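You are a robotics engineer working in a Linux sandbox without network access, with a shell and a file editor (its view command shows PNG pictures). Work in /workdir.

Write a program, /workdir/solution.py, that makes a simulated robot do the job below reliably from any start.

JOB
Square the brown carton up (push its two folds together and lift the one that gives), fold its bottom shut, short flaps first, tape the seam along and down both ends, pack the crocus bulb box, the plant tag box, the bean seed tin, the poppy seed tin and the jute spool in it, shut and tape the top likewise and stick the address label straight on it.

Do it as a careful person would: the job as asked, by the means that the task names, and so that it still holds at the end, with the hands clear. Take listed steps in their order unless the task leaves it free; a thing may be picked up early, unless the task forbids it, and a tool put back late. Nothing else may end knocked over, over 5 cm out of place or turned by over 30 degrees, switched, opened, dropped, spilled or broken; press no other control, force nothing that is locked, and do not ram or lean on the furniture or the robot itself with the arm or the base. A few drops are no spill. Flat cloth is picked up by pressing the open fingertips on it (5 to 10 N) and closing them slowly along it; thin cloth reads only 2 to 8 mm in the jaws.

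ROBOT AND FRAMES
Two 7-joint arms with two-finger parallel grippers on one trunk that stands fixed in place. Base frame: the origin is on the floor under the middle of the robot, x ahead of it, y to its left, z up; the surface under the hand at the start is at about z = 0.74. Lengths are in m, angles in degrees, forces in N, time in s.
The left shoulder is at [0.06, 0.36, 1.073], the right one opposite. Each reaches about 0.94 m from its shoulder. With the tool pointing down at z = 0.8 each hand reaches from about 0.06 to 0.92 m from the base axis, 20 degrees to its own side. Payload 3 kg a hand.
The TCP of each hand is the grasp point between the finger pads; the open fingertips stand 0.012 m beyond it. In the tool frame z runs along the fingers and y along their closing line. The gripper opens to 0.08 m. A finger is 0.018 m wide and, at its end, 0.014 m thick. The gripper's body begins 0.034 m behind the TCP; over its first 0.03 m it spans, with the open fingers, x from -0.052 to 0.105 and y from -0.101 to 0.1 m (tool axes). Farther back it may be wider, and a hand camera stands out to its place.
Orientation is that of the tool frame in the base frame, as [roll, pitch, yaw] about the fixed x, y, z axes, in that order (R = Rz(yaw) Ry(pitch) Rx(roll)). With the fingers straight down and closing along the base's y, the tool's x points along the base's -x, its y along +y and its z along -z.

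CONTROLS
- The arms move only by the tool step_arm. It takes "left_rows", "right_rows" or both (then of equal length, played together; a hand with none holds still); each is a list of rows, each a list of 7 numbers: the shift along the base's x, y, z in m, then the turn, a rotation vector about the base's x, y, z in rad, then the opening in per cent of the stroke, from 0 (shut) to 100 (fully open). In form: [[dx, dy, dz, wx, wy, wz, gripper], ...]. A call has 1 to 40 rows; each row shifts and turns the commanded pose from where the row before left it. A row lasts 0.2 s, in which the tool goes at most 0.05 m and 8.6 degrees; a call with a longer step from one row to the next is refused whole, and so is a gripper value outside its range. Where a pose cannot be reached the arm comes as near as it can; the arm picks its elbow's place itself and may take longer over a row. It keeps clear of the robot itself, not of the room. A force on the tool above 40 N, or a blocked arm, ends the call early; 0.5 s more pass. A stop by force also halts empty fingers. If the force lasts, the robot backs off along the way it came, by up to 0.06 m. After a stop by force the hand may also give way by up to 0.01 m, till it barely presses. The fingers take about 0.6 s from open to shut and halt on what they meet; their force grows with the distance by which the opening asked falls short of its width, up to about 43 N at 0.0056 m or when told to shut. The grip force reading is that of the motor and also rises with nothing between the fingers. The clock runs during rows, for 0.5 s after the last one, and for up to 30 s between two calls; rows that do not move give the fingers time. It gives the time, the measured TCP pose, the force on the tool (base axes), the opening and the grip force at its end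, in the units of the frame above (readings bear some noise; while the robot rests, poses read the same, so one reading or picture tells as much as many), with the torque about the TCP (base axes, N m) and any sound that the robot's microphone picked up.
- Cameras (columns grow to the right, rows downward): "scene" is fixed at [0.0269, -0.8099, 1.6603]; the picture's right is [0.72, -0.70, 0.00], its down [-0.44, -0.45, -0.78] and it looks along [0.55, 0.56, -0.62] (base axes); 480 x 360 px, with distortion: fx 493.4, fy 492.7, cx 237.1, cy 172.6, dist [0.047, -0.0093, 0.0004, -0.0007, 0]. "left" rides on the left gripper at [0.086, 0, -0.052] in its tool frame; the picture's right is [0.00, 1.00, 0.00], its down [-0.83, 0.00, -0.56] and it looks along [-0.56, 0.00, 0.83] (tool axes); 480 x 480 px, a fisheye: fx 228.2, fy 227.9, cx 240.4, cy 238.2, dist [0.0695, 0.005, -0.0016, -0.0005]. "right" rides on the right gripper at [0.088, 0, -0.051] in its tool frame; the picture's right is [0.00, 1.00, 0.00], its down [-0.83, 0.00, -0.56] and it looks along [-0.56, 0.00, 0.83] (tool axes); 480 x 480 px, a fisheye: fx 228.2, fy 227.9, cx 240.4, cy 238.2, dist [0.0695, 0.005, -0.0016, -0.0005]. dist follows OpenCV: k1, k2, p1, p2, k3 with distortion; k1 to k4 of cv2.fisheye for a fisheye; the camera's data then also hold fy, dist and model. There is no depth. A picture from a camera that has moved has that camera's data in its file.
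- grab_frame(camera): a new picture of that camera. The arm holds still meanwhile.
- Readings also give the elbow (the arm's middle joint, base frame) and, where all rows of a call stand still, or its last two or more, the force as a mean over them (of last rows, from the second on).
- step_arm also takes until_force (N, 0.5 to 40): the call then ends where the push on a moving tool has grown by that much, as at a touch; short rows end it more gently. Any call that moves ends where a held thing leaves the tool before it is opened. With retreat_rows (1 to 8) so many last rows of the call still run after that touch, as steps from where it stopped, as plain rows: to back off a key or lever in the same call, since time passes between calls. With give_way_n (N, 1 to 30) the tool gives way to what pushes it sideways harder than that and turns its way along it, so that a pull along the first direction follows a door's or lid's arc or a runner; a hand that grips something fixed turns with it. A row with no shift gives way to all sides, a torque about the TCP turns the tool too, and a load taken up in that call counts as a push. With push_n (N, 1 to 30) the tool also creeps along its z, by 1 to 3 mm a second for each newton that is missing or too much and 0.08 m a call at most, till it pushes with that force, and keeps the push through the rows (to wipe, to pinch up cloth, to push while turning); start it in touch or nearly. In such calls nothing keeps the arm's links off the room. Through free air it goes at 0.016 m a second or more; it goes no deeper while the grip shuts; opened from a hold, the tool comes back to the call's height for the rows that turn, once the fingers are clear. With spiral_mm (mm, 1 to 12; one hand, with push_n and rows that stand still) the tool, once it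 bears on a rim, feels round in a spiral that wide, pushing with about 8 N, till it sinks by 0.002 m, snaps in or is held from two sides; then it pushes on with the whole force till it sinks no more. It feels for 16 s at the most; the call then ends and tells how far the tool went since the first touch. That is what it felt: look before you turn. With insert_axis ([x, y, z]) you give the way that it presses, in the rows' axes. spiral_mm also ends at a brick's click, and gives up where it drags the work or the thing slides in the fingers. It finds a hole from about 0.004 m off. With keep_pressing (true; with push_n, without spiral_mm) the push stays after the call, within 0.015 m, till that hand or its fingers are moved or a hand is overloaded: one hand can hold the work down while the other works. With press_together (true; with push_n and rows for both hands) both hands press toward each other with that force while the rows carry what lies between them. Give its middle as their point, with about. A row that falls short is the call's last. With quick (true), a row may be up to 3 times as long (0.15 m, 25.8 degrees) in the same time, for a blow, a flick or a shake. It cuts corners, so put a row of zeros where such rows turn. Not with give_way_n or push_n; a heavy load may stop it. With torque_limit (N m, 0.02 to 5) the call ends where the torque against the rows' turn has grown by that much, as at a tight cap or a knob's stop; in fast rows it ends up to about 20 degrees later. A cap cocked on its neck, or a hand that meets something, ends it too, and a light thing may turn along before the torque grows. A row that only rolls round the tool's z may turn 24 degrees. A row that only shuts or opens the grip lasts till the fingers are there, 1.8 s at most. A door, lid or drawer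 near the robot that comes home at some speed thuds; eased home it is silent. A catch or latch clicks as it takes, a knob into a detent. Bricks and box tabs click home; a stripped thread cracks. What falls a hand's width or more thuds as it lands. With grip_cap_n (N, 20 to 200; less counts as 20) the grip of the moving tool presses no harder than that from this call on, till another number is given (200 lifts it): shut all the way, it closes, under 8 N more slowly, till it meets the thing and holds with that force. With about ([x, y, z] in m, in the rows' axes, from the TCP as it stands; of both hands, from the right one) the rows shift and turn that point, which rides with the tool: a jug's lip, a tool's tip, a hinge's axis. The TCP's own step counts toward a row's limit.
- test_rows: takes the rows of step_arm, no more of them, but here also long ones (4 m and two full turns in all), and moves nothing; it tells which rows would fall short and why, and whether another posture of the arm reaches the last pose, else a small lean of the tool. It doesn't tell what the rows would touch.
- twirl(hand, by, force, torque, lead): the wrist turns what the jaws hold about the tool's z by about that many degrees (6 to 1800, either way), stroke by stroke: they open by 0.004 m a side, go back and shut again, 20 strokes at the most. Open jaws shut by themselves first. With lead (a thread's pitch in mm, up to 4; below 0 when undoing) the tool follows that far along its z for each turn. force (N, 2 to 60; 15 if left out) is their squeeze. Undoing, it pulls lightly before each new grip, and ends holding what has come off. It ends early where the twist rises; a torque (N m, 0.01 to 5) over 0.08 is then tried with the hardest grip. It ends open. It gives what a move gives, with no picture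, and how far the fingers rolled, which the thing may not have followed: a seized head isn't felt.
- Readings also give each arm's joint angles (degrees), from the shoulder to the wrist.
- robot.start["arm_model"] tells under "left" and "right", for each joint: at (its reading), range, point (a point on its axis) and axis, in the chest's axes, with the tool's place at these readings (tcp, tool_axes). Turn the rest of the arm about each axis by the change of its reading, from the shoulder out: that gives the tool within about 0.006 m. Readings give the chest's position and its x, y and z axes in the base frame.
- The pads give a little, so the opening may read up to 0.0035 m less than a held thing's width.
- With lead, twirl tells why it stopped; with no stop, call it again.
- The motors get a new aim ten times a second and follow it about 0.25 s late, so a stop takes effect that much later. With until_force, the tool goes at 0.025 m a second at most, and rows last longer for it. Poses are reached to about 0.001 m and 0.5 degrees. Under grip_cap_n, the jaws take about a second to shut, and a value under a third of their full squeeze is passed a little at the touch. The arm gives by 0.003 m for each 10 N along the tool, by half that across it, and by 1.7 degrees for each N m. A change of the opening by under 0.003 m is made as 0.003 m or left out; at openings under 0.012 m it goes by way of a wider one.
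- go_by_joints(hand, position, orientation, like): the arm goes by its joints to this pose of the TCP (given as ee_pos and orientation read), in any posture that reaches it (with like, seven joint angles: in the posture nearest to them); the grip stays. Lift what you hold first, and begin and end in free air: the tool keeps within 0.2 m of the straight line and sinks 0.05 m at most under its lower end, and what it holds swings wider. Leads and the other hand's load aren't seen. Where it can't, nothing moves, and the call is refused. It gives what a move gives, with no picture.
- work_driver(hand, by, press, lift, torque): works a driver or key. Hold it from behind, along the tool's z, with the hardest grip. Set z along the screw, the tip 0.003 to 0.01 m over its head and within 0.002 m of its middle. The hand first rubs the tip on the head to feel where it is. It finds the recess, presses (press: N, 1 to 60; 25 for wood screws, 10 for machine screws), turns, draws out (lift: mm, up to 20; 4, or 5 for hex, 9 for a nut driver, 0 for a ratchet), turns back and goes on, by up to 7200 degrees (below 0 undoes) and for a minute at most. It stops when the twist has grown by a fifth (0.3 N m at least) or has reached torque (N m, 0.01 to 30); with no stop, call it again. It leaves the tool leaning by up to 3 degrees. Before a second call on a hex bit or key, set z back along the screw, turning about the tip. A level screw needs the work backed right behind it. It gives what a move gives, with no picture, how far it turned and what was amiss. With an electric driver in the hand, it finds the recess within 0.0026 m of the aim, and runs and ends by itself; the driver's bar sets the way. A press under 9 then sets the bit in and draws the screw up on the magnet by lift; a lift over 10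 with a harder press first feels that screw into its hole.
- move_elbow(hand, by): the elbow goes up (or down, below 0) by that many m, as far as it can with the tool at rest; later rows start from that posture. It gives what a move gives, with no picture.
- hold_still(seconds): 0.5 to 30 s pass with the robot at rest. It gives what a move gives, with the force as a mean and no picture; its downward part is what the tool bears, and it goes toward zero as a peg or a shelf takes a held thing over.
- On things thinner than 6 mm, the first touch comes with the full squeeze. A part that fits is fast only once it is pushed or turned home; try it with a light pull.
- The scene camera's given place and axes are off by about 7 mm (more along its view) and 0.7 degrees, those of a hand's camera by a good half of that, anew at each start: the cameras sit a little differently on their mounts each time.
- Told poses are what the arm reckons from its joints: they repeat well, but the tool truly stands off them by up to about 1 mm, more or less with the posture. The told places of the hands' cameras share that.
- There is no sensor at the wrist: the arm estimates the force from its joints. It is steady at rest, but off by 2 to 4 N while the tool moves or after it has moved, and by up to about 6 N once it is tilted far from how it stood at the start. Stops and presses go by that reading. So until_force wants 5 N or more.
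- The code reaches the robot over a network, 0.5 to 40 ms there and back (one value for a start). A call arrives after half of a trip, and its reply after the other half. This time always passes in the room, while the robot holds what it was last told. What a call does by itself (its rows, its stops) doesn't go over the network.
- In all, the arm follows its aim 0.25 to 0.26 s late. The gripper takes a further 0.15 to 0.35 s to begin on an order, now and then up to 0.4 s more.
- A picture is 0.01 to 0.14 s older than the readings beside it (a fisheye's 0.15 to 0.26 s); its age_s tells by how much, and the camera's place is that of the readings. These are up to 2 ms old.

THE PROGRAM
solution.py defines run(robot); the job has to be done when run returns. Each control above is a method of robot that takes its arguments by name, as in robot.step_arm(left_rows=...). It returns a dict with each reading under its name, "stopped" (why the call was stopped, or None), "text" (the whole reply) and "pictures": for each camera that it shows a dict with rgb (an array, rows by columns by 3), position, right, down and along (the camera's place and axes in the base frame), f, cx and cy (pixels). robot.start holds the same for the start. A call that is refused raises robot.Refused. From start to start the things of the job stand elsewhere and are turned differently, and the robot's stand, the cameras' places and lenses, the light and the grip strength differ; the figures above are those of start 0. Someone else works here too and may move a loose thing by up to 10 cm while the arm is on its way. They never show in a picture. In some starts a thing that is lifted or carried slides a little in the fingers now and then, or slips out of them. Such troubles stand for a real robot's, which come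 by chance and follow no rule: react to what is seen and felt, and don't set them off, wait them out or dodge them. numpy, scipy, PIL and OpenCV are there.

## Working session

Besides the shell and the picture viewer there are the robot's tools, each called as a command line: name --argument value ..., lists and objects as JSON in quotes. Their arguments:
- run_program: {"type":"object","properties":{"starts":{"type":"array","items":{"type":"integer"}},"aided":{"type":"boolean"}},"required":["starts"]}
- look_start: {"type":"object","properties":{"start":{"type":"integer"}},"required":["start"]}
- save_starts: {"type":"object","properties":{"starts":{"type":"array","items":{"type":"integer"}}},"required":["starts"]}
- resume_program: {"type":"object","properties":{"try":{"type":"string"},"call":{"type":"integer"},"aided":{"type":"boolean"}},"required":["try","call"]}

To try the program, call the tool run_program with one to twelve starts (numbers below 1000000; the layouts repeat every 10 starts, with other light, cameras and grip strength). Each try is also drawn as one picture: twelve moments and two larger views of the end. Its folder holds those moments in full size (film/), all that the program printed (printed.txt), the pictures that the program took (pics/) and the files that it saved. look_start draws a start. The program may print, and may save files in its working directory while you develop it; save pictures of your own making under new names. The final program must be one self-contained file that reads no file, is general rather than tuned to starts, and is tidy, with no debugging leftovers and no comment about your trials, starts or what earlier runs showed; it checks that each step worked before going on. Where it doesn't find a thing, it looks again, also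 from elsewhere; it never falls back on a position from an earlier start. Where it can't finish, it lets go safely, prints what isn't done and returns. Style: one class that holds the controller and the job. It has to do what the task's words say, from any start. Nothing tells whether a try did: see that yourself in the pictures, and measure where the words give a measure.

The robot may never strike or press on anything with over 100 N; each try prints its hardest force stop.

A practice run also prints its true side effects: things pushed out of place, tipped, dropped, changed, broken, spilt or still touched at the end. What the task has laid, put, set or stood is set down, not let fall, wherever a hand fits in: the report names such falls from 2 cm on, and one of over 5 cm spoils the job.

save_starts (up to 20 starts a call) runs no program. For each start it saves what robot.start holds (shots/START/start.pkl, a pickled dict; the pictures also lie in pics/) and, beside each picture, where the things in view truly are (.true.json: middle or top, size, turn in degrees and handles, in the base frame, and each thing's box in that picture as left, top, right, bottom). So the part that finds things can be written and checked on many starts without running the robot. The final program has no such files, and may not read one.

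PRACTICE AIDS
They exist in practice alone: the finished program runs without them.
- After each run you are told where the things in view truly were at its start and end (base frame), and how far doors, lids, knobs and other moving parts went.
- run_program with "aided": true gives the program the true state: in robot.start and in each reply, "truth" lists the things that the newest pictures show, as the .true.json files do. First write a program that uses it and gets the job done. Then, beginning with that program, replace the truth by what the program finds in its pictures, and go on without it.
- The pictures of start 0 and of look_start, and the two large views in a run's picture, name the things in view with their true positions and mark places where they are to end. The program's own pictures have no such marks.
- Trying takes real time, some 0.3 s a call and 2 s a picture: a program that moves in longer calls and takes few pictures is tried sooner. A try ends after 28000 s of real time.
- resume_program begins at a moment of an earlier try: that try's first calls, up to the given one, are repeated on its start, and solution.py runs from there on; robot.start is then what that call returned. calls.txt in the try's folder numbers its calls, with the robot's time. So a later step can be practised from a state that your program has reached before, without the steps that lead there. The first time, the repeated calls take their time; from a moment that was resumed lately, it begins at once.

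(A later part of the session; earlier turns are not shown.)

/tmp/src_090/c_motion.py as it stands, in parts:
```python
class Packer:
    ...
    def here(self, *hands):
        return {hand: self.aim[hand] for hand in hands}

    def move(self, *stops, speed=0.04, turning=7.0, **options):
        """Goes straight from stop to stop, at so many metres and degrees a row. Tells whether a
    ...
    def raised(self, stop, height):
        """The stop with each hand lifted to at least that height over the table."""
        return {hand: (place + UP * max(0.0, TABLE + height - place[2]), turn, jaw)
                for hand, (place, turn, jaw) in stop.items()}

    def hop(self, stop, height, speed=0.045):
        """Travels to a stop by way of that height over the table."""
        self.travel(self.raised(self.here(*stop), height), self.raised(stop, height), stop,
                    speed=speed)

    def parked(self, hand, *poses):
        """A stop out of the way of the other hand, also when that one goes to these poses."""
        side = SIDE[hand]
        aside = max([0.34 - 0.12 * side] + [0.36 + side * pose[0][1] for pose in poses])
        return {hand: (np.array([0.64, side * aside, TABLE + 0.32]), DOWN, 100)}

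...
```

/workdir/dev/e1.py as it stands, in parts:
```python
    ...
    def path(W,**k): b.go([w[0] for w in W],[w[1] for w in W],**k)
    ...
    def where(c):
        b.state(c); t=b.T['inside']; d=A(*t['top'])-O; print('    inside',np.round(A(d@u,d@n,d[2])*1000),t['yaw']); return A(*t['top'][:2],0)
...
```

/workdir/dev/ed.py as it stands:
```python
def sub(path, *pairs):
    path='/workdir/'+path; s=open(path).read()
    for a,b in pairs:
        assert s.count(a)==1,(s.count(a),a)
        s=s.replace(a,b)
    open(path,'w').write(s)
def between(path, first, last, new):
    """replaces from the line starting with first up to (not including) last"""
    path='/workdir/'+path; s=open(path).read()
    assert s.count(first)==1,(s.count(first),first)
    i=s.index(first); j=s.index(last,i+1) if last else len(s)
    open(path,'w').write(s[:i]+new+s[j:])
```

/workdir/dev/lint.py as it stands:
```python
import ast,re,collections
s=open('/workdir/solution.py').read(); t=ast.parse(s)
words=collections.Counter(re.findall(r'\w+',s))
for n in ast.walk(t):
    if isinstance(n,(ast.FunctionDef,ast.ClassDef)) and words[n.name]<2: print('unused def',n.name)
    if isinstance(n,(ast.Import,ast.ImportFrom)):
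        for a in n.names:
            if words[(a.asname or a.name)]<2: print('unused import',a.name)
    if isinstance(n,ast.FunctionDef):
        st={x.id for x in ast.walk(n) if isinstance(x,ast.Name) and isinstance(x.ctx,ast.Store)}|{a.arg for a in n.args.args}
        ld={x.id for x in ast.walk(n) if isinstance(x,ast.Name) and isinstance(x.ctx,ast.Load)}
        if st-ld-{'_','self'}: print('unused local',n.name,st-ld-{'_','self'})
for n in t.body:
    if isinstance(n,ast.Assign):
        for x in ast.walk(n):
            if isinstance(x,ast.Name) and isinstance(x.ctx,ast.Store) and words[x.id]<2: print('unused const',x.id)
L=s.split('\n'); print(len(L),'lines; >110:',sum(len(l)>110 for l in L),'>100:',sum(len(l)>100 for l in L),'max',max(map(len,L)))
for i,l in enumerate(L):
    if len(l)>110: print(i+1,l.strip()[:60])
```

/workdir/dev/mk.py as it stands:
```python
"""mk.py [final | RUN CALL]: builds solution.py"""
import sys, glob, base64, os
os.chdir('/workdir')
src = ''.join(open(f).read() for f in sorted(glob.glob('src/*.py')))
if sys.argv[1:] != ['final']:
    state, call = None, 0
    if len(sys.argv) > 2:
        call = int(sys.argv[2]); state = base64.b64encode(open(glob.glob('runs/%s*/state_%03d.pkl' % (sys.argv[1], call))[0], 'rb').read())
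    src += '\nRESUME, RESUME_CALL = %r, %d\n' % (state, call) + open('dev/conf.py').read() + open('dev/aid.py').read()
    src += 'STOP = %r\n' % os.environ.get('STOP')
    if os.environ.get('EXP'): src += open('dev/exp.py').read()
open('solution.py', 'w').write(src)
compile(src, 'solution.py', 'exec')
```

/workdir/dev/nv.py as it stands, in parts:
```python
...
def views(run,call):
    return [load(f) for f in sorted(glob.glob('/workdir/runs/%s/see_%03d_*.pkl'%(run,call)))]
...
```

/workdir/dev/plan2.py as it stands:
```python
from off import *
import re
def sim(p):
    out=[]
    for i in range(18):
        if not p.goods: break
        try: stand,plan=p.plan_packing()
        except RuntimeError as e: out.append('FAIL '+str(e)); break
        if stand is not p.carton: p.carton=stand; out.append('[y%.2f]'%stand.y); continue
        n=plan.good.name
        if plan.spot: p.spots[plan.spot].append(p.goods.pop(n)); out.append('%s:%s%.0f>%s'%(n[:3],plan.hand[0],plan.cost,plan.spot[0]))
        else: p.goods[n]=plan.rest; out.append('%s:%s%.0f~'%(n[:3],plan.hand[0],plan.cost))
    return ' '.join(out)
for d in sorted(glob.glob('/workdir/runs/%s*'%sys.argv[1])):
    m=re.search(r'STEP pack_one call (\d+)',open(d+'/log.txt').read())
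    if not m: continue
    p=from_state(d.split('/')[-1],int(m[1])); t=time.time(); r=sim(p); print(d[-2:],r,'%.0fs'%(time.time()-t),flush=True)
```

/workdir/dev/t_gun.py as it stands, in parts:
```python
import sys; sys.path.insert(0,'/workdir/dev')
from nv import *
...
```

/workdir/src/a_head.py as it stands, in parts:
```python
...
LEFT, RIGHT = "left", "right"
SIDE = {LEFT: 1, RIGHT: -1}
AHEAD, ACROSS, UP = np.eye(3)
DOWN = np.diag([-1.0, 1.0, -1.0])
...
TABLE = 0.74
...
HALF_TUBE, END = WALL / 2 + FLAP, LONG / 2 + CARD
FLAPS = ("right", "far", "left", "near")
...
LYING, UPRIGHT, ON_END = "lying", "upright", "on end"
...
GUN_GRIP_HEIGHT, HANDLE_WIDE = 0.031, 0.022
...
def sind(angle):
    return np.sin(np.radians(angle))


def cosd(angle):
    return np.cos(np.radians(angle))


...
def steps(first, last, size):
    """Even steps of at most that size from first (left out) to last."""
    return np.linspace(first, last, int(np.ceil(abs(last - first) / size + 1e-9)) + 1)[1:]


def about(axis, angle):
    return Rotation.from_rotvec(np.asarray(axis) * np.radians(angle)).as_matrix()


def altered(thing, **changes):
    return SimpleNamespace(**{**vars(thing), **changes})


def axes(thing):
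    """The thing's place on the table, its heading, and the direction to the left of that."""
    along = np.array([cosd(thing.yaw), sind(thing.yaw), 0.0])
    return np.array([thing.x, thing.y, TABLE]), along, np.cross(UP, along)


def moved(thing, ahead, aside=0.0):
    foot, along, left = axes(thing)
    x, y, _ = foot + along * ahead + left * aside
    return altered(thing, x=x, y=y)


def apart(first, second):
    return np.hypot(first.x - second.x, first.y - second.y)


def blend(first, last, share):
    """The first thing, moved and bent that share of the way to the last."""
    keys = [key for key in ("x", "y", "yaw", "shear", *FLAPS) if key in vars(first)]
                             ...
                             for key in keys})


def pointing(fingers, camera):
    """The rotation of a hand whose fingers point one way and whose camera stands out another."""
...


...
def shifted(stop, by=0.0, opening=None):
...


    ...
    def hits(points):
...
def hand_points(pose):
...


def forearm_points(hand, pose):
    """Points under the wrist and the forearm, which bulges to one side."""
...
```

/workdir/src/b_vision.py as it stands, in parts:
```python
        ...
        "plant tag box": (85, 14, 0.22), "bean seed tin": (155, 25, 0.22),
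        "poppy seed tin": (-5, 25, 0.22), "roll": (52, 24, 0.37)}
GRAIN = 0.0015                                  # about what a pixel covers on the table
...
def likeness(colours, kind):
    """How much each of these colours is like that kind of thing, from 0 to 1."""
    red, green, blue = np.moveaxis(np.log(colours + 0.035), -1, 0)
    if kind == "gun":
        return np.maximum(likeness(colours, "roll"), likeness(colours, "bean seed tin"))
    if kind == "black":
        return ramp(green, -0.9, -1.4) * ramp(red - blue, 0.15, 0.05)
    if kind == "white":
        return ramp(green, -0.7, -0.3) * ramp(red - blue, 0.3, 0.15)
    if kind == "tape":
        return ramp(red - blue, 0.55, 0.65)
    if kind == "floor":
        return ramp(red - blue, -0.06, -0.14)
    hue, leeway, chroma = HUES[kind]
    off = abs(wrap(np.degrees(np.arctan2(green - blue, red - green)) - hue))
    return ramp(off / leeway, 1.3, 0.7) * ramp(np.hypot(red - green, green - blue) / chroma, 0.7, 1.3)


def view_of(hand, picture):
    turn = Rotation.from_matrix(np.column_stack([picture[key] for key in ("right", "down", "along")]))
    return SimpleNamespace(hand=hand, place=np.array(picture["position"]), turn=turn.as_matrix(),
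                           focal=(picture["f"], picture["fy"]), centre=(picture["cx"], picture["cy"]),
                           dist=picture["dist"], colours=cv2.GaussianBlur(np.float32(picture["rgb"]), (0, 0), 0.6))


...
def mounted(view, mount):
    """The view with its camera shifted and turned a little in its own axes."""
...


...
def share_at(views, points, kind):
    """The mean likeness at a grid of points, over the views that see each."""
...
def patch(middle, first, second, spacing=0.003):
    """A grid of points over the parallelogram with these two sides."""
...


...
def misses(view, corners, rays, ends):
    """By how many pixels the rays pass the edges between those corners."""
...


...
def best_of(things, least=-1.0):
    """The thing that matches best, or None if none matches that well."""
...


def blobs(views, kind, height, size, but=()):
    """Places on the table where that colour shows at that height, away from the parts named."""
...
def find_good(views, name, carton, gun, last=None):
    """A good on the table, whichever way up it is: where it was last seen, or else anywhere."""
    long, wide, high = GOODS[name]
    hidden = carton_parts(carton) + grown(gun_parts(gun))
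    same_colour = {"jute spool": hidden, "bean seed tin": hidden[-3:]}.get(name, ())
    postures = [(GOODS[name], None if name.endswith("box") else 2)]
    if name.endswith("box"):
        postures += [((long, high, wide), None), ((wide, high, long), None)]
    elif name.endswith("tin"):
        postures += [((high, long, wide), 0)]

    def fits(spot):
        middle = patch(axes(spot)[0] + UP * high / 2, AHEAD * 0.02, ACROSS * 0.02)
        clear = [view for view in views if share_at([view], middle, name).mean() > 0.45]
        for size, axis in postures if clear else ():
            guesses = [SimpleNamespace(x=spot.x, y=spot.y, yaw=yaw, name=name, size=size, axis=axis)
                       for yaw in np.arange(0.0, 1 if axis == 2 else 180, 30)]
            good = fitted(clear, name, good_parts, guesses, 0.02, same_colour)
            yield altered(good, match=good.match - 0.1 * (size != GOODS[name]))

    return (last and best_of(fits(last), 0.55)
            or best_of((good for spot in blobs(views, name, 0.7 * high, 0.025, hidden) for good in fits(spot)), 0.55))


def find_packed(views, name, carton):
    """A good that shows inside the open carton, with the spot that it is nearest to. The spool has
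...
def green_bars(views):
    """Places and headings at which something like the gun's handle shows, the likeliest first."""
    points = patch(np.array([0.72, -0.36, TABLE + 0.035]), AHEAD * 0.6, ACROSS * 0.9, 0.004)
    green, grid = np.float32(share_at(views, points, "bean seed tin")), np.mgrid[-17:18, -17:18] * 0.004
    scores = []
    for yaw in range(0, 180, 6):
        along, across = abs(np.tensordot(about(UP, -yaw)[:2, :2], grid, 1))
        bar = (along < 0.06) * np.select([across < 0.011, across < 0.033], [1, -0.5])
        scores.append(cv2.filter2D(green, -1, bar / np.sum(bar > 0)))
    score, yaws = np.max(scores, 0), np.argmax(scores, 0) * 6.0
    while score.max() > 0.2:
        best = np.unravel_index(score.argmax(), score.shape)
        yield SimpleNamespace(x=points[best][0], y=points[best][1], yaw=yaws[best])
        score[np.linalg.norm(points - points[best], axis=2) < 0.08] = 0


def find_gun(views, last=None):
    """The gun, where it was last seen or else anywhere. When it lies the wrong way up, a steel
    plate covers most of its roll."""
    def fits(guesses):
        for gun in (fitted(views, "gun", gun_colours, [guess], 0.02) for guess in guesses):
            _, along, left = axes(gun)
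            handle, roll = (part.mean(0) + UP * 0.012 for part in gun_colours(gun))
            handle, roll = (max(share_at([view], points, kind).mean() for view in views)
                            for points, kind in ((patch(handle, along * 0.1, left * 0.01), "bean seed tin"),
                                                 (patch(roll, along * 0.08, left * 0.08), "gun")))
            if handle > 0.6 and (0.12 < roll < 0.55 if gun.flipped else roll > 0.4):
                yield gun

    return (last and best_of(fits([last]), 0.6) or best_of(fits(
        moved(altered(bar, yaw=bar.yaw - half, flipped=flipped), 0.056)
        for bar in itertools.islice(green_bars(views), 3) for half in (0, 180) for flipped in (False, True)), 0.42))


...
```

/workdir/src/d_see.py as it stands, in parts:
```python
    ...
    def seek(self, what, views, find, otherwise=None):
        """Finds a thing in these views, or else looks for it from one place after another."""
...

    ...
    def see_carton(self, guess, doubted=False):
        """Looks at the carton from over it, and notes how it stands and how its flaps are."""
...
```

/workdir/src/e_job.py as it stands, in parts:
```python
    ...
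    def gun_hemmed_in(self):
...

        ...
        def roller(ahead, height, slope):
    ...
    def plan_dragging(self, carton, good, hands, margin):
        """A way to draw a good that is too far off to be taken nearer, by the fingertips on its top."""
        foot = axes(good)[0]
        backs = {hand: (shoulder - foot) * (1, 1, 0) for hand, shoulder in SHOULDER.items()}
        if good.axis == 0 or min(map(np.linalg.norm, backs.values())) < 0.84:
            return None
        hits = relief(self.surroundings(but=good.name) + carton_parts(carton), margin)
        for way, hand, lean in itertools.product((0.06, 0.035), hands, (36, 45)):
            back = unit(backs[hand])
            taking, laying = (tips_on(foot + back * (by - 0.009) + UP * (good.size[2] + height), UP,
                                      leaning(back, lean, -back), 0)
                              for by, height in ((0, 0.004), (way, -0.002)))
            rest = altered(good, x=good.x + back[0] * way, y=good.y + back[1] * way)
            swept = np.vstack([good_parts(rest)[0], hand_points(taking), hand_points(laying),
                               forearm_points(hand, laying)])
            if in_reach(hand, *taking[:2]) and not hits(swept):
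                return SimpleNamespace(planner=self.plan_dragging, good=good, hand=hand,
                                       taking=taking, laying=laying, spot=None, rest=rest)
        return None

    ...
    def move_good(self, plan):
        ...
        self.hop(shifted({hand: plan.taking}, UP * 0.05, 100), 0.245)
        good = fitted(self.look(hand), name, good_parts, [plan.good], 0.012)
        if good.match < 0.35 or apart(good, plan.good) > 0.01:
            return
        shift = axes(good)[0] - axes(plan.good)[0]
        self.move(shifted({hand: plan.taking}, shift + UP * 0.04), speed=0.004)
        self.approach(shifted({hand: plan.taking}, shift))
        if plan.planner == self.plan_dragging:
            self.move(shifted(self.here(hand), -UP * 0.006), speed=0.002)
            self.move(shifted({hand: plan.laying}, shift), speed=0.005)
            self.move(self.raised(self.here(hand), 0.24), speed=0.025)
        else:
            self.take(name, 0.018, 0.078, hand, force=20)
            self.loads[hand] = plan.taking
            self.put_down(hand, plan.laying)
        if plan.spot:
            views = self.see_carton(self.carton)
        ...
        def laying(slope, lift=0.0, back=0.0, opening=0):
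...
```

run_program --starts '[5,0,9]' --aided true

```text
start 5: the program ran to its end; ended at 80 s after 40 calls; force stops 0; side effects: none; picture: runs/092_start5/film.png
truly, at the start (base frame, m): brown carton middle [0.635, -0.119, 0.742], turned -66.0 degrees; crocus bulb box middle [0.643, 0.08, 0.76], turned -179.0 degrees; brown carton inside top [0.594, -0.137, 0.818], turned -66.0 degrees; plant tag box middle [0.828, -0.049, 0.752], turned -72.0 degrees; bean seed tin middle [0.626, 0.33, 0.756], turned -91.0 degrees; poppy seed tin middle [0.715, 0.178, 0.754], turned 58.0 degrees; jute spool middle [0.775, 0.098, 0.76], turned -141.0 degrees; address label middle [0.947, -0.299, 0.815], turned -102.0 degrees; brown carton back bottom flap middle [0.615, -0.292, 0.751], turned to 0.0 degrees (shut 90.0, open 0.0); brown carton back wall middle [0.696, -0.256, 0.751], turned to 178.0 degrees (shut 90.0, open 0.0); brown carton front bottom flap middle [0.554, -0.155, 0.742], turned to 0.0 degrees (shut 90.0, open 0.0); brown carton left bottom flap middle [0.543, -0.122, 0.748], turned to 0.0 degrees (shut 90.0, open 0.0); brown carton back top flap middle [0.777, -0.22, 0.751], turned to 0.0 degrees (shut 90.0, open 0.0); brown carton left wall middle [0.621, -0.087, 0.748], turned to 2.0 degrees (shut 90.0, open 0.0); brown carton front top flap middle [0.716, -0.083, 0.742], turned to 0.0 degrees (shut 90.0, open 0.0); brown carton left top flap middle [0.699, -0.053, 0.748], turned to 0.0 degrees (shut 90.0, open 0.0)
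truly, at the end (base frame, m): brown carton middle [0.635, -0.119, 0.742], turned -66.0 degrees; crocus bulb box middle [0.643, 0.08, 0.76], turned -179.0 degrees; brown carton inside top [0.594, -0.137, 0.818], turned -66.0 degrees; plant tag box middle [0.574, -0.467, 0.752], turned -42.0 degrees; bean seed tin middle [0.626, 0.33, 0.756], turned -91.0 degrees; poppy seed tin middle [0.715, 0.178, 0.754], turned 58.0 degrees; jute spool middle [0.775, 0.098, 0.76], turned -141.0 degrees; address label middle [0.947, -0.299, 0.815], turned -102.0 degrees; brown carton back bottom flap middle [0.615, -0.292, 0.751], turned to 0.0 degrees (shut 90.0, open 0.0); brown carton back wall middle [0.696, -0.256, 0.751], turned to 178.0 degrees (shut 90.0, open 0.0); green tape gun middle [0.833, -0.498, 0.769], turned -15.0 degrees; brown carton back top flap middle [0.777, -0.22, 0.751], turned to 0.0 degrees (shut 90.0, open 0.0); brown carton front bottom flap middle [0.554, -0.155, 0.742], turned to 0.0 degrees (shut 90.0, open 0.0); brown carton left bottom flap middle [0.543, -0.122, 0.748], turned to 0.0 degrees (shut 90.0, open 0.0)
truly, parts that move: brown carton back bottom flap turns from 90 (shut) to 0 (open) degrees: 0 at the start, 0 to 0 on the way, 0 at the end; brown carton back wall turns from 90 (shut) to 0 (open) degrees: 178 at the start, 178 to 178 on the way, 178 at the end; brown carton front bottom flap turns from 90 (shut) to 0 (open) degrees: 0 at the start, 0 to 0 on the way, 0 at the end; brown carton left bottom flap turns from 90 (shut) to 0 (open) degrees: 0 at the start, 0 to 0 on the way, 0 at the end; brown carton back top flap turns from 90 (shut) to 0 (open) degrees: 0 at the start, 0 to 0 on the way, 0 at the end; brown carton left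 wall turns from 90 (shut) to 0 (open) degrees: 2 at the start, 2 to 2 on the way, 2 at the end; brown carton front top flap turns from 90 (shut) to 0 (open) degrees: 0 at the start, 0 to 0 on the way, 0 at the end; brown carton left top flap turns from 90 (shut) to 0 (open) degrees: 0 at the start, 0 to 0 on the way, 0 at the end

start 0: the program ran to its end; ended at 36 s after 22 calls; force stops 0; side effects: none; picture: runs/092_start0/film.png
truly, at the start (base frame, m): brown carton middle [0.654, -0.068, 0.742], turned -94.0 degrees; crocus bulb box middle [0.714, 0.325, 0.76], turned -13.0 degrees; brown carton inside top [0.61, -0.065, 0.818], turned -94.0 degrees; plant tag box middle [0.835, 0.181, 0.752], turned -32.0 degrees; bean seed tin middle [0.621, 0.165, 0.756], turned -88.0 degrees; poppy seed tin middle [0.894, 0.074, 0.754], turned -84.0 degrees; jute spool middle [0.742, 0.123, 0.76], turned 45.0 degrees; address label middle [0.91, -0.312, 0.815], turned -73.0 degrees; brown carton back bottom flap middle [0.554, -0.211, 0.751], turned to 0.0 degrees (shut 90.0, open 0.0); brown carton back wall middle [0.643, -0.218, 0.751], turned to 178.0 degrees (shut 90.0, open 0.0); brown carton right bottom flap middle [0.555, -0.246, 0.744], turned to -0.0 degrees (shut 90.0, open 0.0); brown carton right wall middle [0.64, -0.253, 0.744], turned to 2.0 degrees (shut 90.0, open 0.0); brown carton front bottom flap middle [0.565, -0.062, 0.742], turned to 0.0 degrees (shut 90.0, open 0.0); brown carton left bottom flap middle [0.572, -0.027, 0.748], turned to 0.0 degrees (shut 90.0, open 0.0); brown carton back top flap middle [0.731, -0.224, 0.751], turned to 0.0 degrees (shut 90.0, open 0.0); brown carton left wall middle [0.657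, -0.033, 0.748], turned to 2.0 degrees (shut 90.0, open 0.0)
truly, at the end (base frame, m): brown carton middle [0.654, -0.068, 0.742], turned -94.0 degrees; crocus bulb box middle [0.714, 0.325, 0.76], turned -13.0 degrees; brown carton inside top [0.61, -0.065, 0.818], turned -94.0 degrees; plant tag box middle [0.835, 0.181, 0.752], turned -32.0 degrees; bean seed tin middle [0.621, 0.165, 0.756], turned -88.0 degrees; poppy seed tin middle [0.837, 0.093, 0.754], turned -84.0 degrees; jute spool middle [0.742, 0.123, 0.76], turned 45.0 degrees; address label middle [0.91, -0.312, 0.815], turned -73.0 degrees; brown carton left top flap middle [0.741, -0.04, 0.748], turned to 0.0 degrees (shut 90.0, open 0.0); carton leaflet middle [1.088, 0.017, 0.873], turned -90.0 degrees; brown carton front top flap middle [0.743, -0.075, 0.742], turned to 0.0 degrees (shut 90.0, open 0.0); green tape gun middle [0.729, -0.527, 0.769], turned 24.0 degrees; brown carton left wall middle [0.657, -0.033, 0.748], turned to 2.0 degrees (shut 90.0, open 0.0); brown carton left bottom flap middle [0.572, -0.027, 0.748], turned to 0.0 degrees (shut 90.0, open 0.0); brown carton right wall middle [0.64, -0.253, 0.744], turned to 2.0 degrees (shut 90.0, open 0.0); brown carton right bottom flap middle [0.555, -0.246, 0.744], turned to -0.0 degrees (shut 90.0, open 0.0)
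truly, parts that move: brown carton back bottom flap turns from 90 (shut) to 0 (open) degrees: 0 at the start, 0 to 0 on the way, 0 at the end; brown carton back wall turns from 90 (shut) to 0 (open) degrees: 178 at the start, 178 to 178 on the way, 178 at the end; brown carton right bottom flap turns from 90 (shut) to 0 (open) degrees: -0 at the start, -0 to -0 on the way, -0 at the end; brown carton right wall turns from 90 (shut) to 0 (open) degrees: 2 at the start, 2 to 2 on the way, 2 at the end; brown carton front bottom flap turns from 90 (shut) to 0 (open) degrees: 0 at the start, 0 to 0 on the way, 0 at the end; brown carton left bottom flap turns from 90 (shut) to 0 (open) degrees: 0 at the start, 0 to 0 on the way, 0 at the end; brown carton back top flap turns from 90 (shut) to 0 (open) degrees: 0 at the start, 0 to 0 on the way, 0 at the end; brown carton left wall turns from 90 (shut) to 0 (open) degrees: 2 at the start, 2 to 2 on the way, 2 at the end

start 9: the program ran to its end; ended at 35 s after 22 calls; force stops 0; side effects: none; picture: runs/092_start9/film.png
truly, at the start (base frame, m): crocus bulb box middle [0.93, 0.217, 0.76], turned 172.0 degrees; brown carton inside top [0.685, 0.082, 0.818], turned -106.0 degrees; plant tag box middle [0.613, 0.383, 0.752], turned 63.0 degrees; bean seed tin middle [0.562, 0.209, 0.756], turned 5.0 degrees; poppy seed tin middle [0.842, 0.354, 0.754], turned -168.0 degrees; jute spool middle [0.721, 0.302, 0.76], turned -94.0 degrees; address label middle [0.903, -0.228, 0.815], turned -92.0 degrees; brown carton back bottom flap middle [0.603, -0.05, 0.751], turned to 0.0 degrees (shut 90.0, open 0.0); brown carton back wall middle [0.688, -0.074, 0.751], turned to 178.0 degrees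 (shut 90.0, open 0.0); brown carton back top flap middle [0.774, -0.098, 0.751], turned to 0.0 degrees (shut 90.0, open 0.0); brown carton left bottom flap middle [0.656, 0.127, 0.748], turned to 0.0 degrees (shut 90.0, open 0.0); brown carton front bottom flap middle [0.643, 0.094, 0.742], turned to 0.0 degrees (shut 90.0, open 0.0); brown carton left wall middle [0.738, 0.104, 0.748], turned to 2.0 degrees (shut 90.0, open 0.0)
truly, at the end (base frame, m): crocus bulb box middle [0.873, 0.227, 0.76], turned 172.0 degrees; brown carton inside top [0.685, 0.082, 0.818], turned -106.0 degrees; plant tag box middle [0.613, 0.383, 0.752], turned 63.0 degrees; bean seed tin middle [0.562, 0.209, 0.756], turned 5.0 degrees; poppy seed tin middle [0.842, 0.354, 0.754], turned -168.0 degrees; jute spool middle [0.721, 0.302, 0.76], turned -94.0 degrees; address label middle [0.903, -0.228, 0.815], turned -92.0 degrees; brown carton left top flap middle [0.82, 0.081, 0.748], turned to 0.0 degrees (shut 90.0, open 0.0); carton leaflet middle [1.117, 0.178, 0.873], turned -90.0 degrees; brown carton left wall middle [0.738, 0.104, 0.748], turned to 2.0 degrees (shut 90.0, open 0.0); brown carton front top flap middle [0.814, 0.047, 0.742], turned to 0.0 degrees (shut 90.0, open 0.0); brown carton left bottom flap middle [0.656, 0.127, 0.748], turned to 0.0 degrees (shut 90.0, open 0.0); green tape gun middle [0.801, -0.407, 0.769], turned 10.0 degrees; brown carton front bottom flap middle [0.643, 0.094, 0.742], turned to 0.0 degrees (shut 90.0, open 0.0); brown carton back top flap middle [0.774, -0.098, 0.751], turned to 0.0 degrees (shut 90.0, open 0.0); brown carton back wall middle [0.688, -0.074, 0.751], turned to 178.0 degrees (shut 90.0, open 0.0)
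truly, parts that move: brown carton back bottom flap turns from 90 (shut) to 0 (open) degrees: 0 at the start, 0 to 0 on the way, 0 at the end; brown carton back wall turns from 90 (shut) to 0 (open) degrees: 178 at the start, 178 to 178 on the way, 178 at the end; brown carton back top flap turns from 90 (shut) to 0 (open) degrees: 0 at the start, 0 to 0 on the way, 0 at the end; brown carton left bottom flap turns from 90 (shut) to 0 (open) degrees: 0 at the start, 0 to 0 on the way, 0 at the end; brown carton front bottom flap turns from 90 (shut) to 0 (open) degrees: 0 at the start, 0 to 0 on the way, 0 at the end; brown carton left wall turns from 90 (shut) to 0 (open) degrees: 2 at the start, 2 to 2 on the way, 2 at the end; brown carton left top flap turns from 90 (shut) to 0 (open) degrees: 0 at the start, 0 to 0 on the way, 0 at the end; brown carton front top flap turns from 90 (shut) to 0 (open) degrees: 0 at the start, 0 to 0 on the way, 0 at the end
```

```bash
cd /workdir && sed -n '/SEE 9 good jute/,$p' runs/092_start5/log.txt | sed 's/ j\[[^]]*\]//g' | cut -c1-130 | head -44; grep -h -E 'move_good:' runs/092_start[09]/log.txt | cut -c1-110
```

```text
SEE 9 good jute s (0.771,0.096,0) m0.79 err -4,-2 0s
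  10 survey:2035 t25 l [640,220,1061] F[-1,0,-1] w80.0/0 | r [818,-53,809] F[-2,0,1] w0.0/14 
  11 approach:834 t27 r [818,-52,783] F[-3,-1,2] w0.0/14 
  12 survey:2035 t28 r [818,-52,779] F[-2,0,5] w0.0/14 
  13 survey:2036 t31 r [866,-33,779] F[-1,1,4] w0.0/14 
  14 survey:2036 t33 r [866,-32,980] F[-1,0,-1] w0.0/14 
SEE 15 good plant  (0.884,-0.026,109) m0.78 err 8,4,1 ODD 1s
STEP clear_lane call 15
GOOD plant tag box right None 99
  16 move_good:1691 t36 l [640,334,1060] F[0,0,-1] w80.0/0 | r [885,-26,986] F[-1,0,1] w79.4/0 
SEE 17 good plant  (0.881,-0.031,108) m1.00 err 5,-1,-0 0s
  18 move_good:1699 t39 r [882,-30,833] F[-1,0,0] w79.4/0 
SEE 19 fitted plant  m1.00 d2 0s
  20 move_good:1704 t40 r [880,-29,823] F[-2,-1,2] w0.0/16 
  21 approach:834 t43 r [881,-29,783] F[-2,-1,1] w0.0/16 
  22 move_good:1707 t44 r [881,-29,779] F[-2,0,5] w0.0/17 
  23 move_good:1708 t47 r [826,-52,779] F[1,1,3] w0.0/17 
  24 move_good:1709 t49 r [825,-52,980] F[-2,0,0] w0.0/17 
STEP clear_lane call 24
GOOD plant tag box right None 8
  25 move_good:1691 t58 l [640,305,1060] F[0,-1,0] w80.0/0 | r [825,-56,985] F[0,0,0] w79.4/0 
  26 move_good:1691 t58 l [640,305,1060] F[0,-1,0] w80.0/0 | r [825,-56,986] F[0,0,0] w79.4/0 
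SEE 27 good plant  (0.824,-0.053,110) m0.95 err 2,0,-0 0s
  28 move_good:1699 t61 r [824,-54,811] F[1,0,0] w79.4/0 
SEE 29 fitted plant  m0.72 d3 0s
  30 move_good:1704 t62 r [821,-56,802] F[0,-1,0] w79.4/0 
  31 approach:834 t64 r [821,-56,762] F[-2,1,1] w79.4/0 
  32 take:839 t66 r [821,-56,762] F[-1,0,1] w36.2/18 
  33 put_down:904 t67 r [821,-56,790] F[0,0,-1] w36.2/19 
  34 put_down:905 t74 r [576,-471,802] F[0,0,0] w35.8/18 
  35 put_down:906 t76 r [577,-470,762] F[0,0,3] w36.2/19 
  36 put_down:907 t78 r [577,-471,761] F[0,-2,1] w48.0/0 
  37 put_down:909 t80 r [577,-471,980] F[-1,0,-1] w48.0/0 
STEP open_tube call 37
EXC   File "solution.py", line 2020, in run
    try: p.work()
         ~~~~~~^^
  File "solution.py", line 1870, in work
    step()
    ~~~~^^
  File "solution.py", line 2004, in g
    if name == STOP: raise SystemExit
                     ^^^^^^^^^^^^^^^^
SystemExit
  10 move_good:1691 t23 l [898,73,985] F[2,1,1] w80.0/0 j[2,61,32,56,-39,35,-163] | r [639,-461,1059] F[0,0,2]
  12 move_good:1699 t26 l [895,74,837] F[2,2,0] w80.0/0 j[4,74,26,51,-42,25,-162] 
  14 move_good:1704 t28 l [894,74,827] F[2,1,0] w0.0/33 j[5,76,26,50,-42,24,-161] 
  16 move_good:1707 t31 l [894,74,783] F[-2,2,5] w0.0/33 j[7,83,26,42,-41,24,-164] 
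  17 move_good:1708 t34 l [837,93,783] F[1,0,3] w0.0/33 j[4,66,16,72,-49,9,-146] 
  18 move_good:1709 t36 l [837,94,980] F[2,3,0] w0.0/33 j[-5,46,30,82,-42,24,-155] 
  10 move_good:1691 t22 l [930,217,985] F[0,1,2] w80.1/0 j[-7,58,27,58,-35,33,-164] | r [640,-460,1060] F[0,1,
  12 move_good:1699 t25 l [931,216,849] F[0,2,1] w80.1/0 j[-4,72,23,52,-37,24,-163] 
  14 move_good:1704 t26 l [930,216,840] F[1,2,3] w0.0/34 j[-3,73,23,52,-37,24,-163] 
  16 move_good:1707 t30 l [930,216,795] F[0,3,5] w0.0/34 j[-2,80,22,45,-37,23,-164] 
  17 move_good:1708 t32 l [872,225,795] F[1,1,4] w0.0/34 j[-4,64,14,74,-44,9,-150] 
  18 move_good:1709 t34 l [871,226,979] F[0,2,1] w0.0/34 j[-12,45,26,83,-38,22,-157] 
```

```bash
cd /workdir && python3 - <<'EOF'
import sys; sys.path.insert(0,'/workdir/dev')
from ed import *
sub('src/e_job.py',('(way, -0.002)))','(way, -0.003)))'),('self.move(shifted(self.here(hand), -UP * 0.006), speed=0.002)','self.move(shifted(self.here(hand), -UP * 0.007), speed=0.002)'))
EOF
awk 'length>105{print FILENAME":"FNR": "$0}' src/*.py
```

```text
src/a_head.py:224:     return list(panels + axes(carton)[0] - UP * panels[::3 if carton.stance != UPRIGHT else 1, :, 2].min())
src/b_vision.py:37:                            dist=picture["dist"], colours=cv2.GaussianBlur(np.float32(picture["rgb"]), (0, 0), 0.6))
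src/b_vision.py:44:     weights = (np.linalg.norm(points - view.place, axis=2) ** -3 * np.where(points[..., 0] < 0.88, 1, 0.001))[seen]
src/b_vision.py:45:     picks = colours[seen][np.searchsorted(np.cumsum(weights), np.linspace(0, 0.999, 999) * weights.sum())]
src/b_vision.py:136:     counts = np.int32(np.minimum(np.linalg.norm(corners[ends[:, 1]] - corners[ends[:, 0]], axis=1), 999) / 3 + 0.6)
src/b_vision.py:245:     return max((thing for thing in things if thing.match > least), key=lambda thing: thing.match, default=None)
src/b_vision.py:317:             or best_of((good for spot in blobs(views, name, 0.7 * high, 0.025, hidden) for good in fits(spot)), 0.55))
src/b_vision.py:370:                             for points, kind in ((patch(handle, along * 0.1, left * 0.01), "bean seed tin"),
src/b_vision.py:377:         for bar in itertools.islice(green_bars(views), 3) for half in (0, 180) for flipped in (False, True)), 0.42))
src/b_vision.py:406:     white = cv2.morphologyEx(np.uint8(share_at(views, top, "white") > 0.5), cv2.MORPH_OPEN, np.ones((3, 3)))
src/b_vision.py:450:         return mounts, altered(blank, x=blank.x + by[0] / 100, y=blank.y + by[1] / 100, yaw=blank.yaw + by[2])
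src/b_vision.py:459:             return np.concatenate([np.arcsinh(misses(mounted(view, mounts[view.hand]), corners, rays, ends))
src/d_see.py:47:             self.goods[name] = self.seek(name, views, lambda views: find_good(views, name, carton, self.gun),
src/d_see.py:73:                   RIGHT: (top + along * 0.14 - left * 0.03 + UP * 0.09, pointing(-UP, 1.5 * along - left), 100)},
src/e_job.py:234:         return {RIGHT: (place + UP * GUN_GRIP_HEIGHT, about(left, -pitch) @ about(UP, gun.yaw + spin) @ DOWN, opening)}
src/e_job.py:292:         self.hop({**self.parked(LEFT, taking[RIGHT]), **self.raised(shifted(taking, opening=100), 0.2)}, 0.25)
src/e_job.py:298:         goal = altered(blend(self.gun, self.gun_home, min(1, 0.1 / apart(self.gun, self.gun_home))), yaw=self.gun.yaw)
src/e_job.py:322:             self.move(*(self.on_gun(self.gun, GUN_BUTT, 0, spin, 22, slope) for slope in steps(0, 70, 7)), speed=0.015)
src/e_job.py:324:             self.move(*(self.on_gun(home, GUN_BUTT, 0, last, slope * 0.65, slope) for slope in steps(77, 7, 7)), speed=0.012)
src/e_job.py:402:         self.move(*(roller(-END - 0.018 * sind(angle), (top + 0.006) * cosd(angle) - 0.006, 56 - angle * 44 / 90)
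src/e_job.py:409:         self.move(*(roller(wall - 0.008, -0.044, slope) for slope in steps(12, 52, 6)), speed=0.01, turning=3.1)
src/e_job.py:469:         self.see_carton(altered(goal, stance=ON_END, taped=True, shear=90.0, **dict.fromkeys(FLAPS, 0.0)))
src/e_job.py:484:             return {hand: self.push_pose(carton, hand, angle, 0.058, 20, 70, gap, face=-1) for hand in SIDE}
src/e_job.py:535:                 place = (axes(good)[0] + UP * (height - abs(tilt) * 0.00006) - 0.006 * turn[:, 2] * (1, 1, 0)
src/e_job.py:624:                         and not hits(hand_points(laying)) and not hits(forearm_points(plan.hand, laying))):
src/e_job.py:627:                         return altered(plan, planner=self.plan_fetching, laying=(*laying[:2], 0), rest=stood)
src/e_job.py:712:             if find_good(views, name, self.carton, self.gun) or not find_packed(views, name, self.carton):
src/e_job.py:797:             self.hop({**self.parked(LEFT), **shifted(touching, UP * 0.008)}, top[2] - TABLE + 0.035, 0.025)
src/e_job.py:817:             return self.drag_gun if self.gun_hemmed_in() and apart(self.gun, self.gun_home) > 0.03 else self.tidy_gun
```

```bash
cd /workdir && cp -r src keep/src_092 && python3 - <<'EOF'
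import sys; sys.path.insert(0,'/workdir/dev')
from ed import *
sub('src/a_head.py',('''    return list(panels + axes(carton)[0] - UP * panels[::3 if carton.stance != UPRIGHT else 1, :, 2].min())
''','''    bearing = panels if carton.stance == UPRIGHT else panels[::3]
    return list(panels + axes(carton)[0] - UP * bearing[..., 2].min())
'''))
sub('src/b_vision.py',
('''    return SimpleNamespace(hand=hand, place=np.array(picture["position"]), turn=turn.as_matrix(),
''','''    colours = cv2.GaussianBlur(np.float32(picture["rgb"]), (0, 0), 0.6)
    return SimpleNamespace(hand=hand, place=np.array(picture["position"]), turn=turn.as_matrix(),
'''),('colours=cv2.GaussianBlur(np.float32(picture["rgb"]), (0, 0), 0.6))','colours=colours)'),
('''    weights = (np.linalg.norm(points - view.place, axis=2) ** -3 * np.where(points[..., 0] < 0.88, 1, 0.001))[seen]
    picks = colours[seen][np.searchsorted(np.cumsum(weights), np.linspace(0, 0.999, 999) * weights.sum())]
''','''    colours, points = colours[seen], points[seen]
    weights = np.linalg.norm(points - view.place, axis=1) ** -3 * np.where(points[:, 0] < 0.88, 1, 0.001)
    picks = colours[np.searchsorted(np.cumsum(weights), np.linspace(0, 0.999, 999) * weights.sum())]
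'''),
('''    counts = np.int32(np.minimum(np.linalg.norm(corners[ends[:, 1]] - corners[ends[:, 0]], axis=1), 999) / 3 + 0.6)
''','''    lengths = np.linalg.norm(corners[ends[:, 1]] - corners[ends[:, 0]], axis=1)
    counts = np.int32(np.minimum(lengths, 999) / 3 + 0.6)
'''),
('''    return max((thing for thing in things if thing.match > least), key=lambda thing: thing.match, default=None)
''','''    return max((thing for thing in things if thing.match > least),
               key=lambda thing: thing.match, default=None)
'''),
('''    return (last and best_of(fits(last), 0.55)
            or best_of((good for spot in blobs(views, name, 0.7 * high, 0.025, hidden) for good in fits(spot)), 0.55))
''','''    anywhere = (good for spot in blobs(views, name, 0.7 * high, 0.025, hidden) for good in fits(spot))
    return last and best_of(fits(last), 0.55) or best_of(anywhere, 0.55)
'''),
('''            handle, roll = (max(share_at([view], points, kind).mean() for view in views)
                            for points, kind in ((patch(handle, along * 0.1, left * 0.01), "bean seed tin"),
                                                 (patch(roll, along * 0.08, left * 0.08), "gun")))
''','''            patches = ((patch(handle, along * 0.1, left * 0.01), "green"),
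                       (patch(roll, along * 0.08, left * 0.08), "gun"))
            handle, roll = (max(share_at([view], points, kind).mean() for view in views)
                            for points, kind in patches)
'''),
('''    return (last and best_of(fits([last]), 0.6) or best_of(fits(
        moved(altered(bar, yaw=bar.yaw - half, flipped=flipped), 0.056)
        for bar in itertools.islice(green_bars(views), 3) for half in (0, 180) for flipped in (False, True)), 0.42))
''','''    anywhere = (moved(altered(bar, yaw=bar.yaw - half, flipped=flipped), 0.056)
                for bar in itertools.islice(green_bars(views), 3)
                for half in (0, 180) for flipped in (False, True))
    return last and best_of(fits([last]), 0.6) or best_of(fits(anywhere), 0.42)
'''),
('''    white = cv2.morphologyEx(np.uint8(share_at(views, top, "white") > 0.5), cv2.MORPH_OPEN, np.ones((3, 3)))
''','''    white = np.uint8(share_at(views, top, "white") > 0.5)
    white = cv2.morphologyEx(white, cv2.MORPH_OPEN, np.ones((3, 3)))
'''),
('''        return mounts, altered(blank, x=blank.x + by[0] / 100, y=blank.y + by[1] / 100, yaw=blank.yaw + by[2])
''','''        x, y, yaw = (blank.x, blank.y, blank.yaw) + by[:3] * (0.01, 0.01, 1)
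        return mounts, altered(blank, x=x, y=y, yaw=yaw)
'''),
('''            return np.concatenate([np.arcsinh(misses(mounted(view, mounts[view.hand]), corners, rays, ends))
                                   for view, (rays, ends, _) in zip(views, edges)] + [5 * by[3:]])
''','''            missed = [misses(mounted(view, mounts[view.hand]), corners, rays, ends)
                      for view, (rays, ends, _) in zip(views, edges)]
            return np.concatenate([*map(np.arcsinh, missed), 5 * by[3:]])
'''),
('''"poppy seed tin": (-5, 25, 0.22), "roll": (52, 24, 0.37)}''','''"poppy seed tin": (-5, 25, 0.22), "roll": (52, 24, 0.37), "green": (155, 25, 0.22)}'''),
('''likeness(colours, "roll"), likeness(colours, "bean seed tin"))''','''likeness(colours, "roll"), likeness(colours, "green"))'''),
('''np.float32(share_at(views, points, "bean seed tin")), np.mgrid''','''np.float32(share_at(views, points, "green")), np.mgrid'''))
sub('src/d_see.py',
('''            self.goods[name] = self.seek(name, views, lambda views: find_good(views, name, carton, self.gun),
                                         carton.taped and find_packed(views[:2], name, carton))
''','''            packed = carton.taped and find_packed(views[:2], name, carton)
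            self.goods[name] = self.seek(
                name, views, lambda views: find_good(views, name, carton, self.gun), packed)
'''),
('''                  RIGHT: (top + along * 0.14 - left * 0.03 + UP * 0.09, pointing(-UP, 1.5 * along - left), 100)},
''','''                  RIGHT: (top + along * 0.14 - left * 0.03 + UP * 0.09,
                          pointing(-UP, 1.5 * along - left), 100)},
'''))
sub('src/e_job.py',
('''        return {RIGHT: (place + UP * GUN_GRIP_HEIGHT, about(left, -pitch) @ about(UP, gun.yaw + spin) @ DOWN, opening)}
''','''        turn = about(left, -pitch) @ about(UP, gun.yaw + spin) @ DOWN
        return {RIGHT: (place + UP * GUN_GRIP_HEIGHT, turn, opening)}
'''),
('''        self.hop({**self.parked(LEFT, taking[RIGHT]), **self.raised(shifted(taking, opening=100), 0.2)}, 0.25)
''','''        looking = self.raised(shifted(taking, opening=100), 0.2)
        self.hop({**self.parked(LEFT, taking[RIGHT]), **looking}, 0.25)
'''),
('''        goal = altered(blend(self.gun, self.gun_home, min(1, 0.1 / apart(self.gun, self.gun_home))), yaw=self.gun.yaw)
''','''        share = min(1, 0.1 / apart(self.gun, self.gun_home))
        goal = altered(blend(self.gun, self.gun_home, share), yaw=self.gun.yaw)
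'''),
('''for slope in steps(0, 70, 7)), speed=0.015)''','''
                        for slope in steps(0, 70, 7)), speed=0.015)'''),
('''for slope in steps(77, 7, 7)), speed=0.012)''','''
                        for slope in steps(77, 7, 7)), speed=0.012)'''),
('''        self.move(*(roller(-END - 0.018 * sind(angle), (top + 0.006) * cosd(angle) - 0.006, 56 - angle * 44 / 90)
                    for angle in steps(0, 90, 15)), speed=0.012)
''','''        self.move(*(roller(-END - 0.018 * sind(angle), (top + 0.006) * cosd(angle) - 0.006,
                           56 - angle * 44 / 90) for angle in steps(0, 90, 15)), speed=0.012)
'''),
('''for slope in steps(12, 52, 6)), speed=0.01, turning=3.1)''','''for slope in steps(12, 52, 6)),
                  speed=0.01, turning=3.1)'''),
('''        self.see_carton(altered(goal, stance=ON_END, taped=True, shear=90.0, **dict.fromkeys(FLAPS, 0.0)))
''','''        open_top = dict.fromkeys(FLAPS, 0.0)
        self.see_carton(altered(goal, stance=ON_END, taped=True, shear=90.0, **open_top))
'''),
('''gap, face=-1) for hand in SIDE}''','''gap, face=-1)
                    for hand in SIDE}'''),
('''                place = (axes(good)[0] + UP * (height - abs(tilt) * 0.00006) - 0.006 * turn[:, 2] * (1, 1, 0)
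                         + about(UP, spin) @ AHEAD * np.sign(tilt) * spare * short)
''','''                back = about(UP, spin) @ AHEAD * np.sign(tilt) * spare * short - 0.006 * turn[:, 2]
                place = axes(good)[0] + back * (1, 1, 0) + UP * (height - abs(tilt) * 0.00006)
'''),
('''                        and not hits(hand_points(laying)) and not hits(forearm_points(plan.hand, laying))):
''','''                        and not hits(np.vstack([hand_points(laying), forearm_points(plan.hand, laying)]))):
'''),
('''                        return altered(plan, planner=self.plan_fetching, laying=(*laying[:2], 0), rest=stood)
''','''                        return altered(plan, planner=self.plan_fetching, laying=laying, rest=stood)
'''),
('''            if find_good(views, name, self.carton, self.gun) or not find_packed(views, name, self.carton):
''','''            outside = find_good(views, name, self.carton, self.gun)
            if outside or not find_packed(views, name, self.carton):
'''),
('''            self.hop({**self.parked(LEFT), **shifted(touching, UP * 0.008)}, top[2] - TABLE + 0.035, 0.025)
''','''            self.hop({**self.parked(LEFT), **shifted(touching, UP * 0.008)},
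                     top[2] - TABLE + 0.035, speed=0.025)
'''),
('''            return self.drag_gun if self.gun_hemmed_in() and apart(self.gun, self.gun_home) > 0.03 else self.tidy_gun
''','''            hard_to_lift = self.gun_hemmed_in() and apart(self.gun, self.gun_home) > 0.03
            return self.drag_gun if hard_to_lift else self.tidy_gun
'''))
import re
s=open('/workdir/src/e_job.py').read(); open('/workdir/src/e_job.py','w').write(re.sub(r' +\n','\n',s))
EOF
grep -n "plan.laying\|laying = {hand" src/e_job.py src/c_motion.py | cut -c1-130; python3 dev/mk.py final && python3 dev/lint.py; awk 'length>105{print FILENAME":"FNR": "$0}' src/*.py; cd dev; python3 plan2.py 090 | head -3; python3 t_gun.py '090_start4[0-2]' 'look_out|see_near' 2>&1 | tail -5
```

```text
src/e_job.py:695:        self.hop({**self.parked(other, plan.taking, plan.laying),
src/e_job.py:712:            self.move(shifted({hand: plan.laying}, shift), speed=0.005)
src/e_job.py:717:            self.put_down(hand, plan.laying)
src/c_motion.py:144:        laying = {hand: (*pose[:2], 0)}
unused def run
unused def __init__
1907 lines; >110: 0 >100: 46 max 107
src/e_job.py:632:                         and not hits(np.vstack([hand_points(laying), forearm_points(plan.hand, laying)]))):
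40 cro:l0>l pla:l2>l bea:l0>n pop:l7~ pop:l0>f jut:l0>r 0s
41 cro:l0>l pla:l0>l bea:l0>n pop:r0>f jut:l2>r 0s
42 cro:l0>l pla:l0>l bea:l2>n pop:l0>f jut:r0>r 0s
s/090_start41/see_011_see_near None truth None 
s/090_start41/see_400_see_near None truth 0.706 -0.503 5 t0 
s/090_start42/see_003_look_out 0.714 -0.539 22  m0.78 truth 0.706 -0.536 21 t0 BAD
s/090_start42/see_011_see_near None truth None 
s/090_start42/see_407_see_near None truth 0.711 -0.534 21 t0 Traceback (most recent call last):
  File "/workdir/dev/plan2.py", line 17, in <module>
    p=from_state(d.split('/')[-1],int(m[1])); t=time.time(); r=sim(p); print(d[-2:],r,'%.0fs'%(time.time()-t),flush=True)
                                                                       ~~~~~^^^^^^^^^^^^^^^^^^^^^^^^^^^^^^^^^^^^^^^^^^^^^
BrokenPipeError: [Errno 32] Broken pipe
Exception ignored on flushing sys.stdout:
BrokenPipeError: [Errno 32] Broken pipe
```

```bash
cd /workdir && python3 - <<'EOF'
import sys; sys.path.insert(0,'/workdir/dev')
from ed import *
sub('src/e_job.py',('''                        and not hits(np.vstack([hand_points(laying), forearm_points(plan.hand, laying)]))):
''','''                        and not hits(hand_points(laying))
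                        and not hits(forearm_points(plan.hand, laying))):
'''))
EOF
python3 dev/mk.py final && python3 dev/lint.py && rm -rf keep/src_093 && cp -r src keep/src_093 && cp solution.py keep/final_093.py
```

```text
unused def run
unused def __init__
1908 lines; >110: 0 >100: 45 max 105
```

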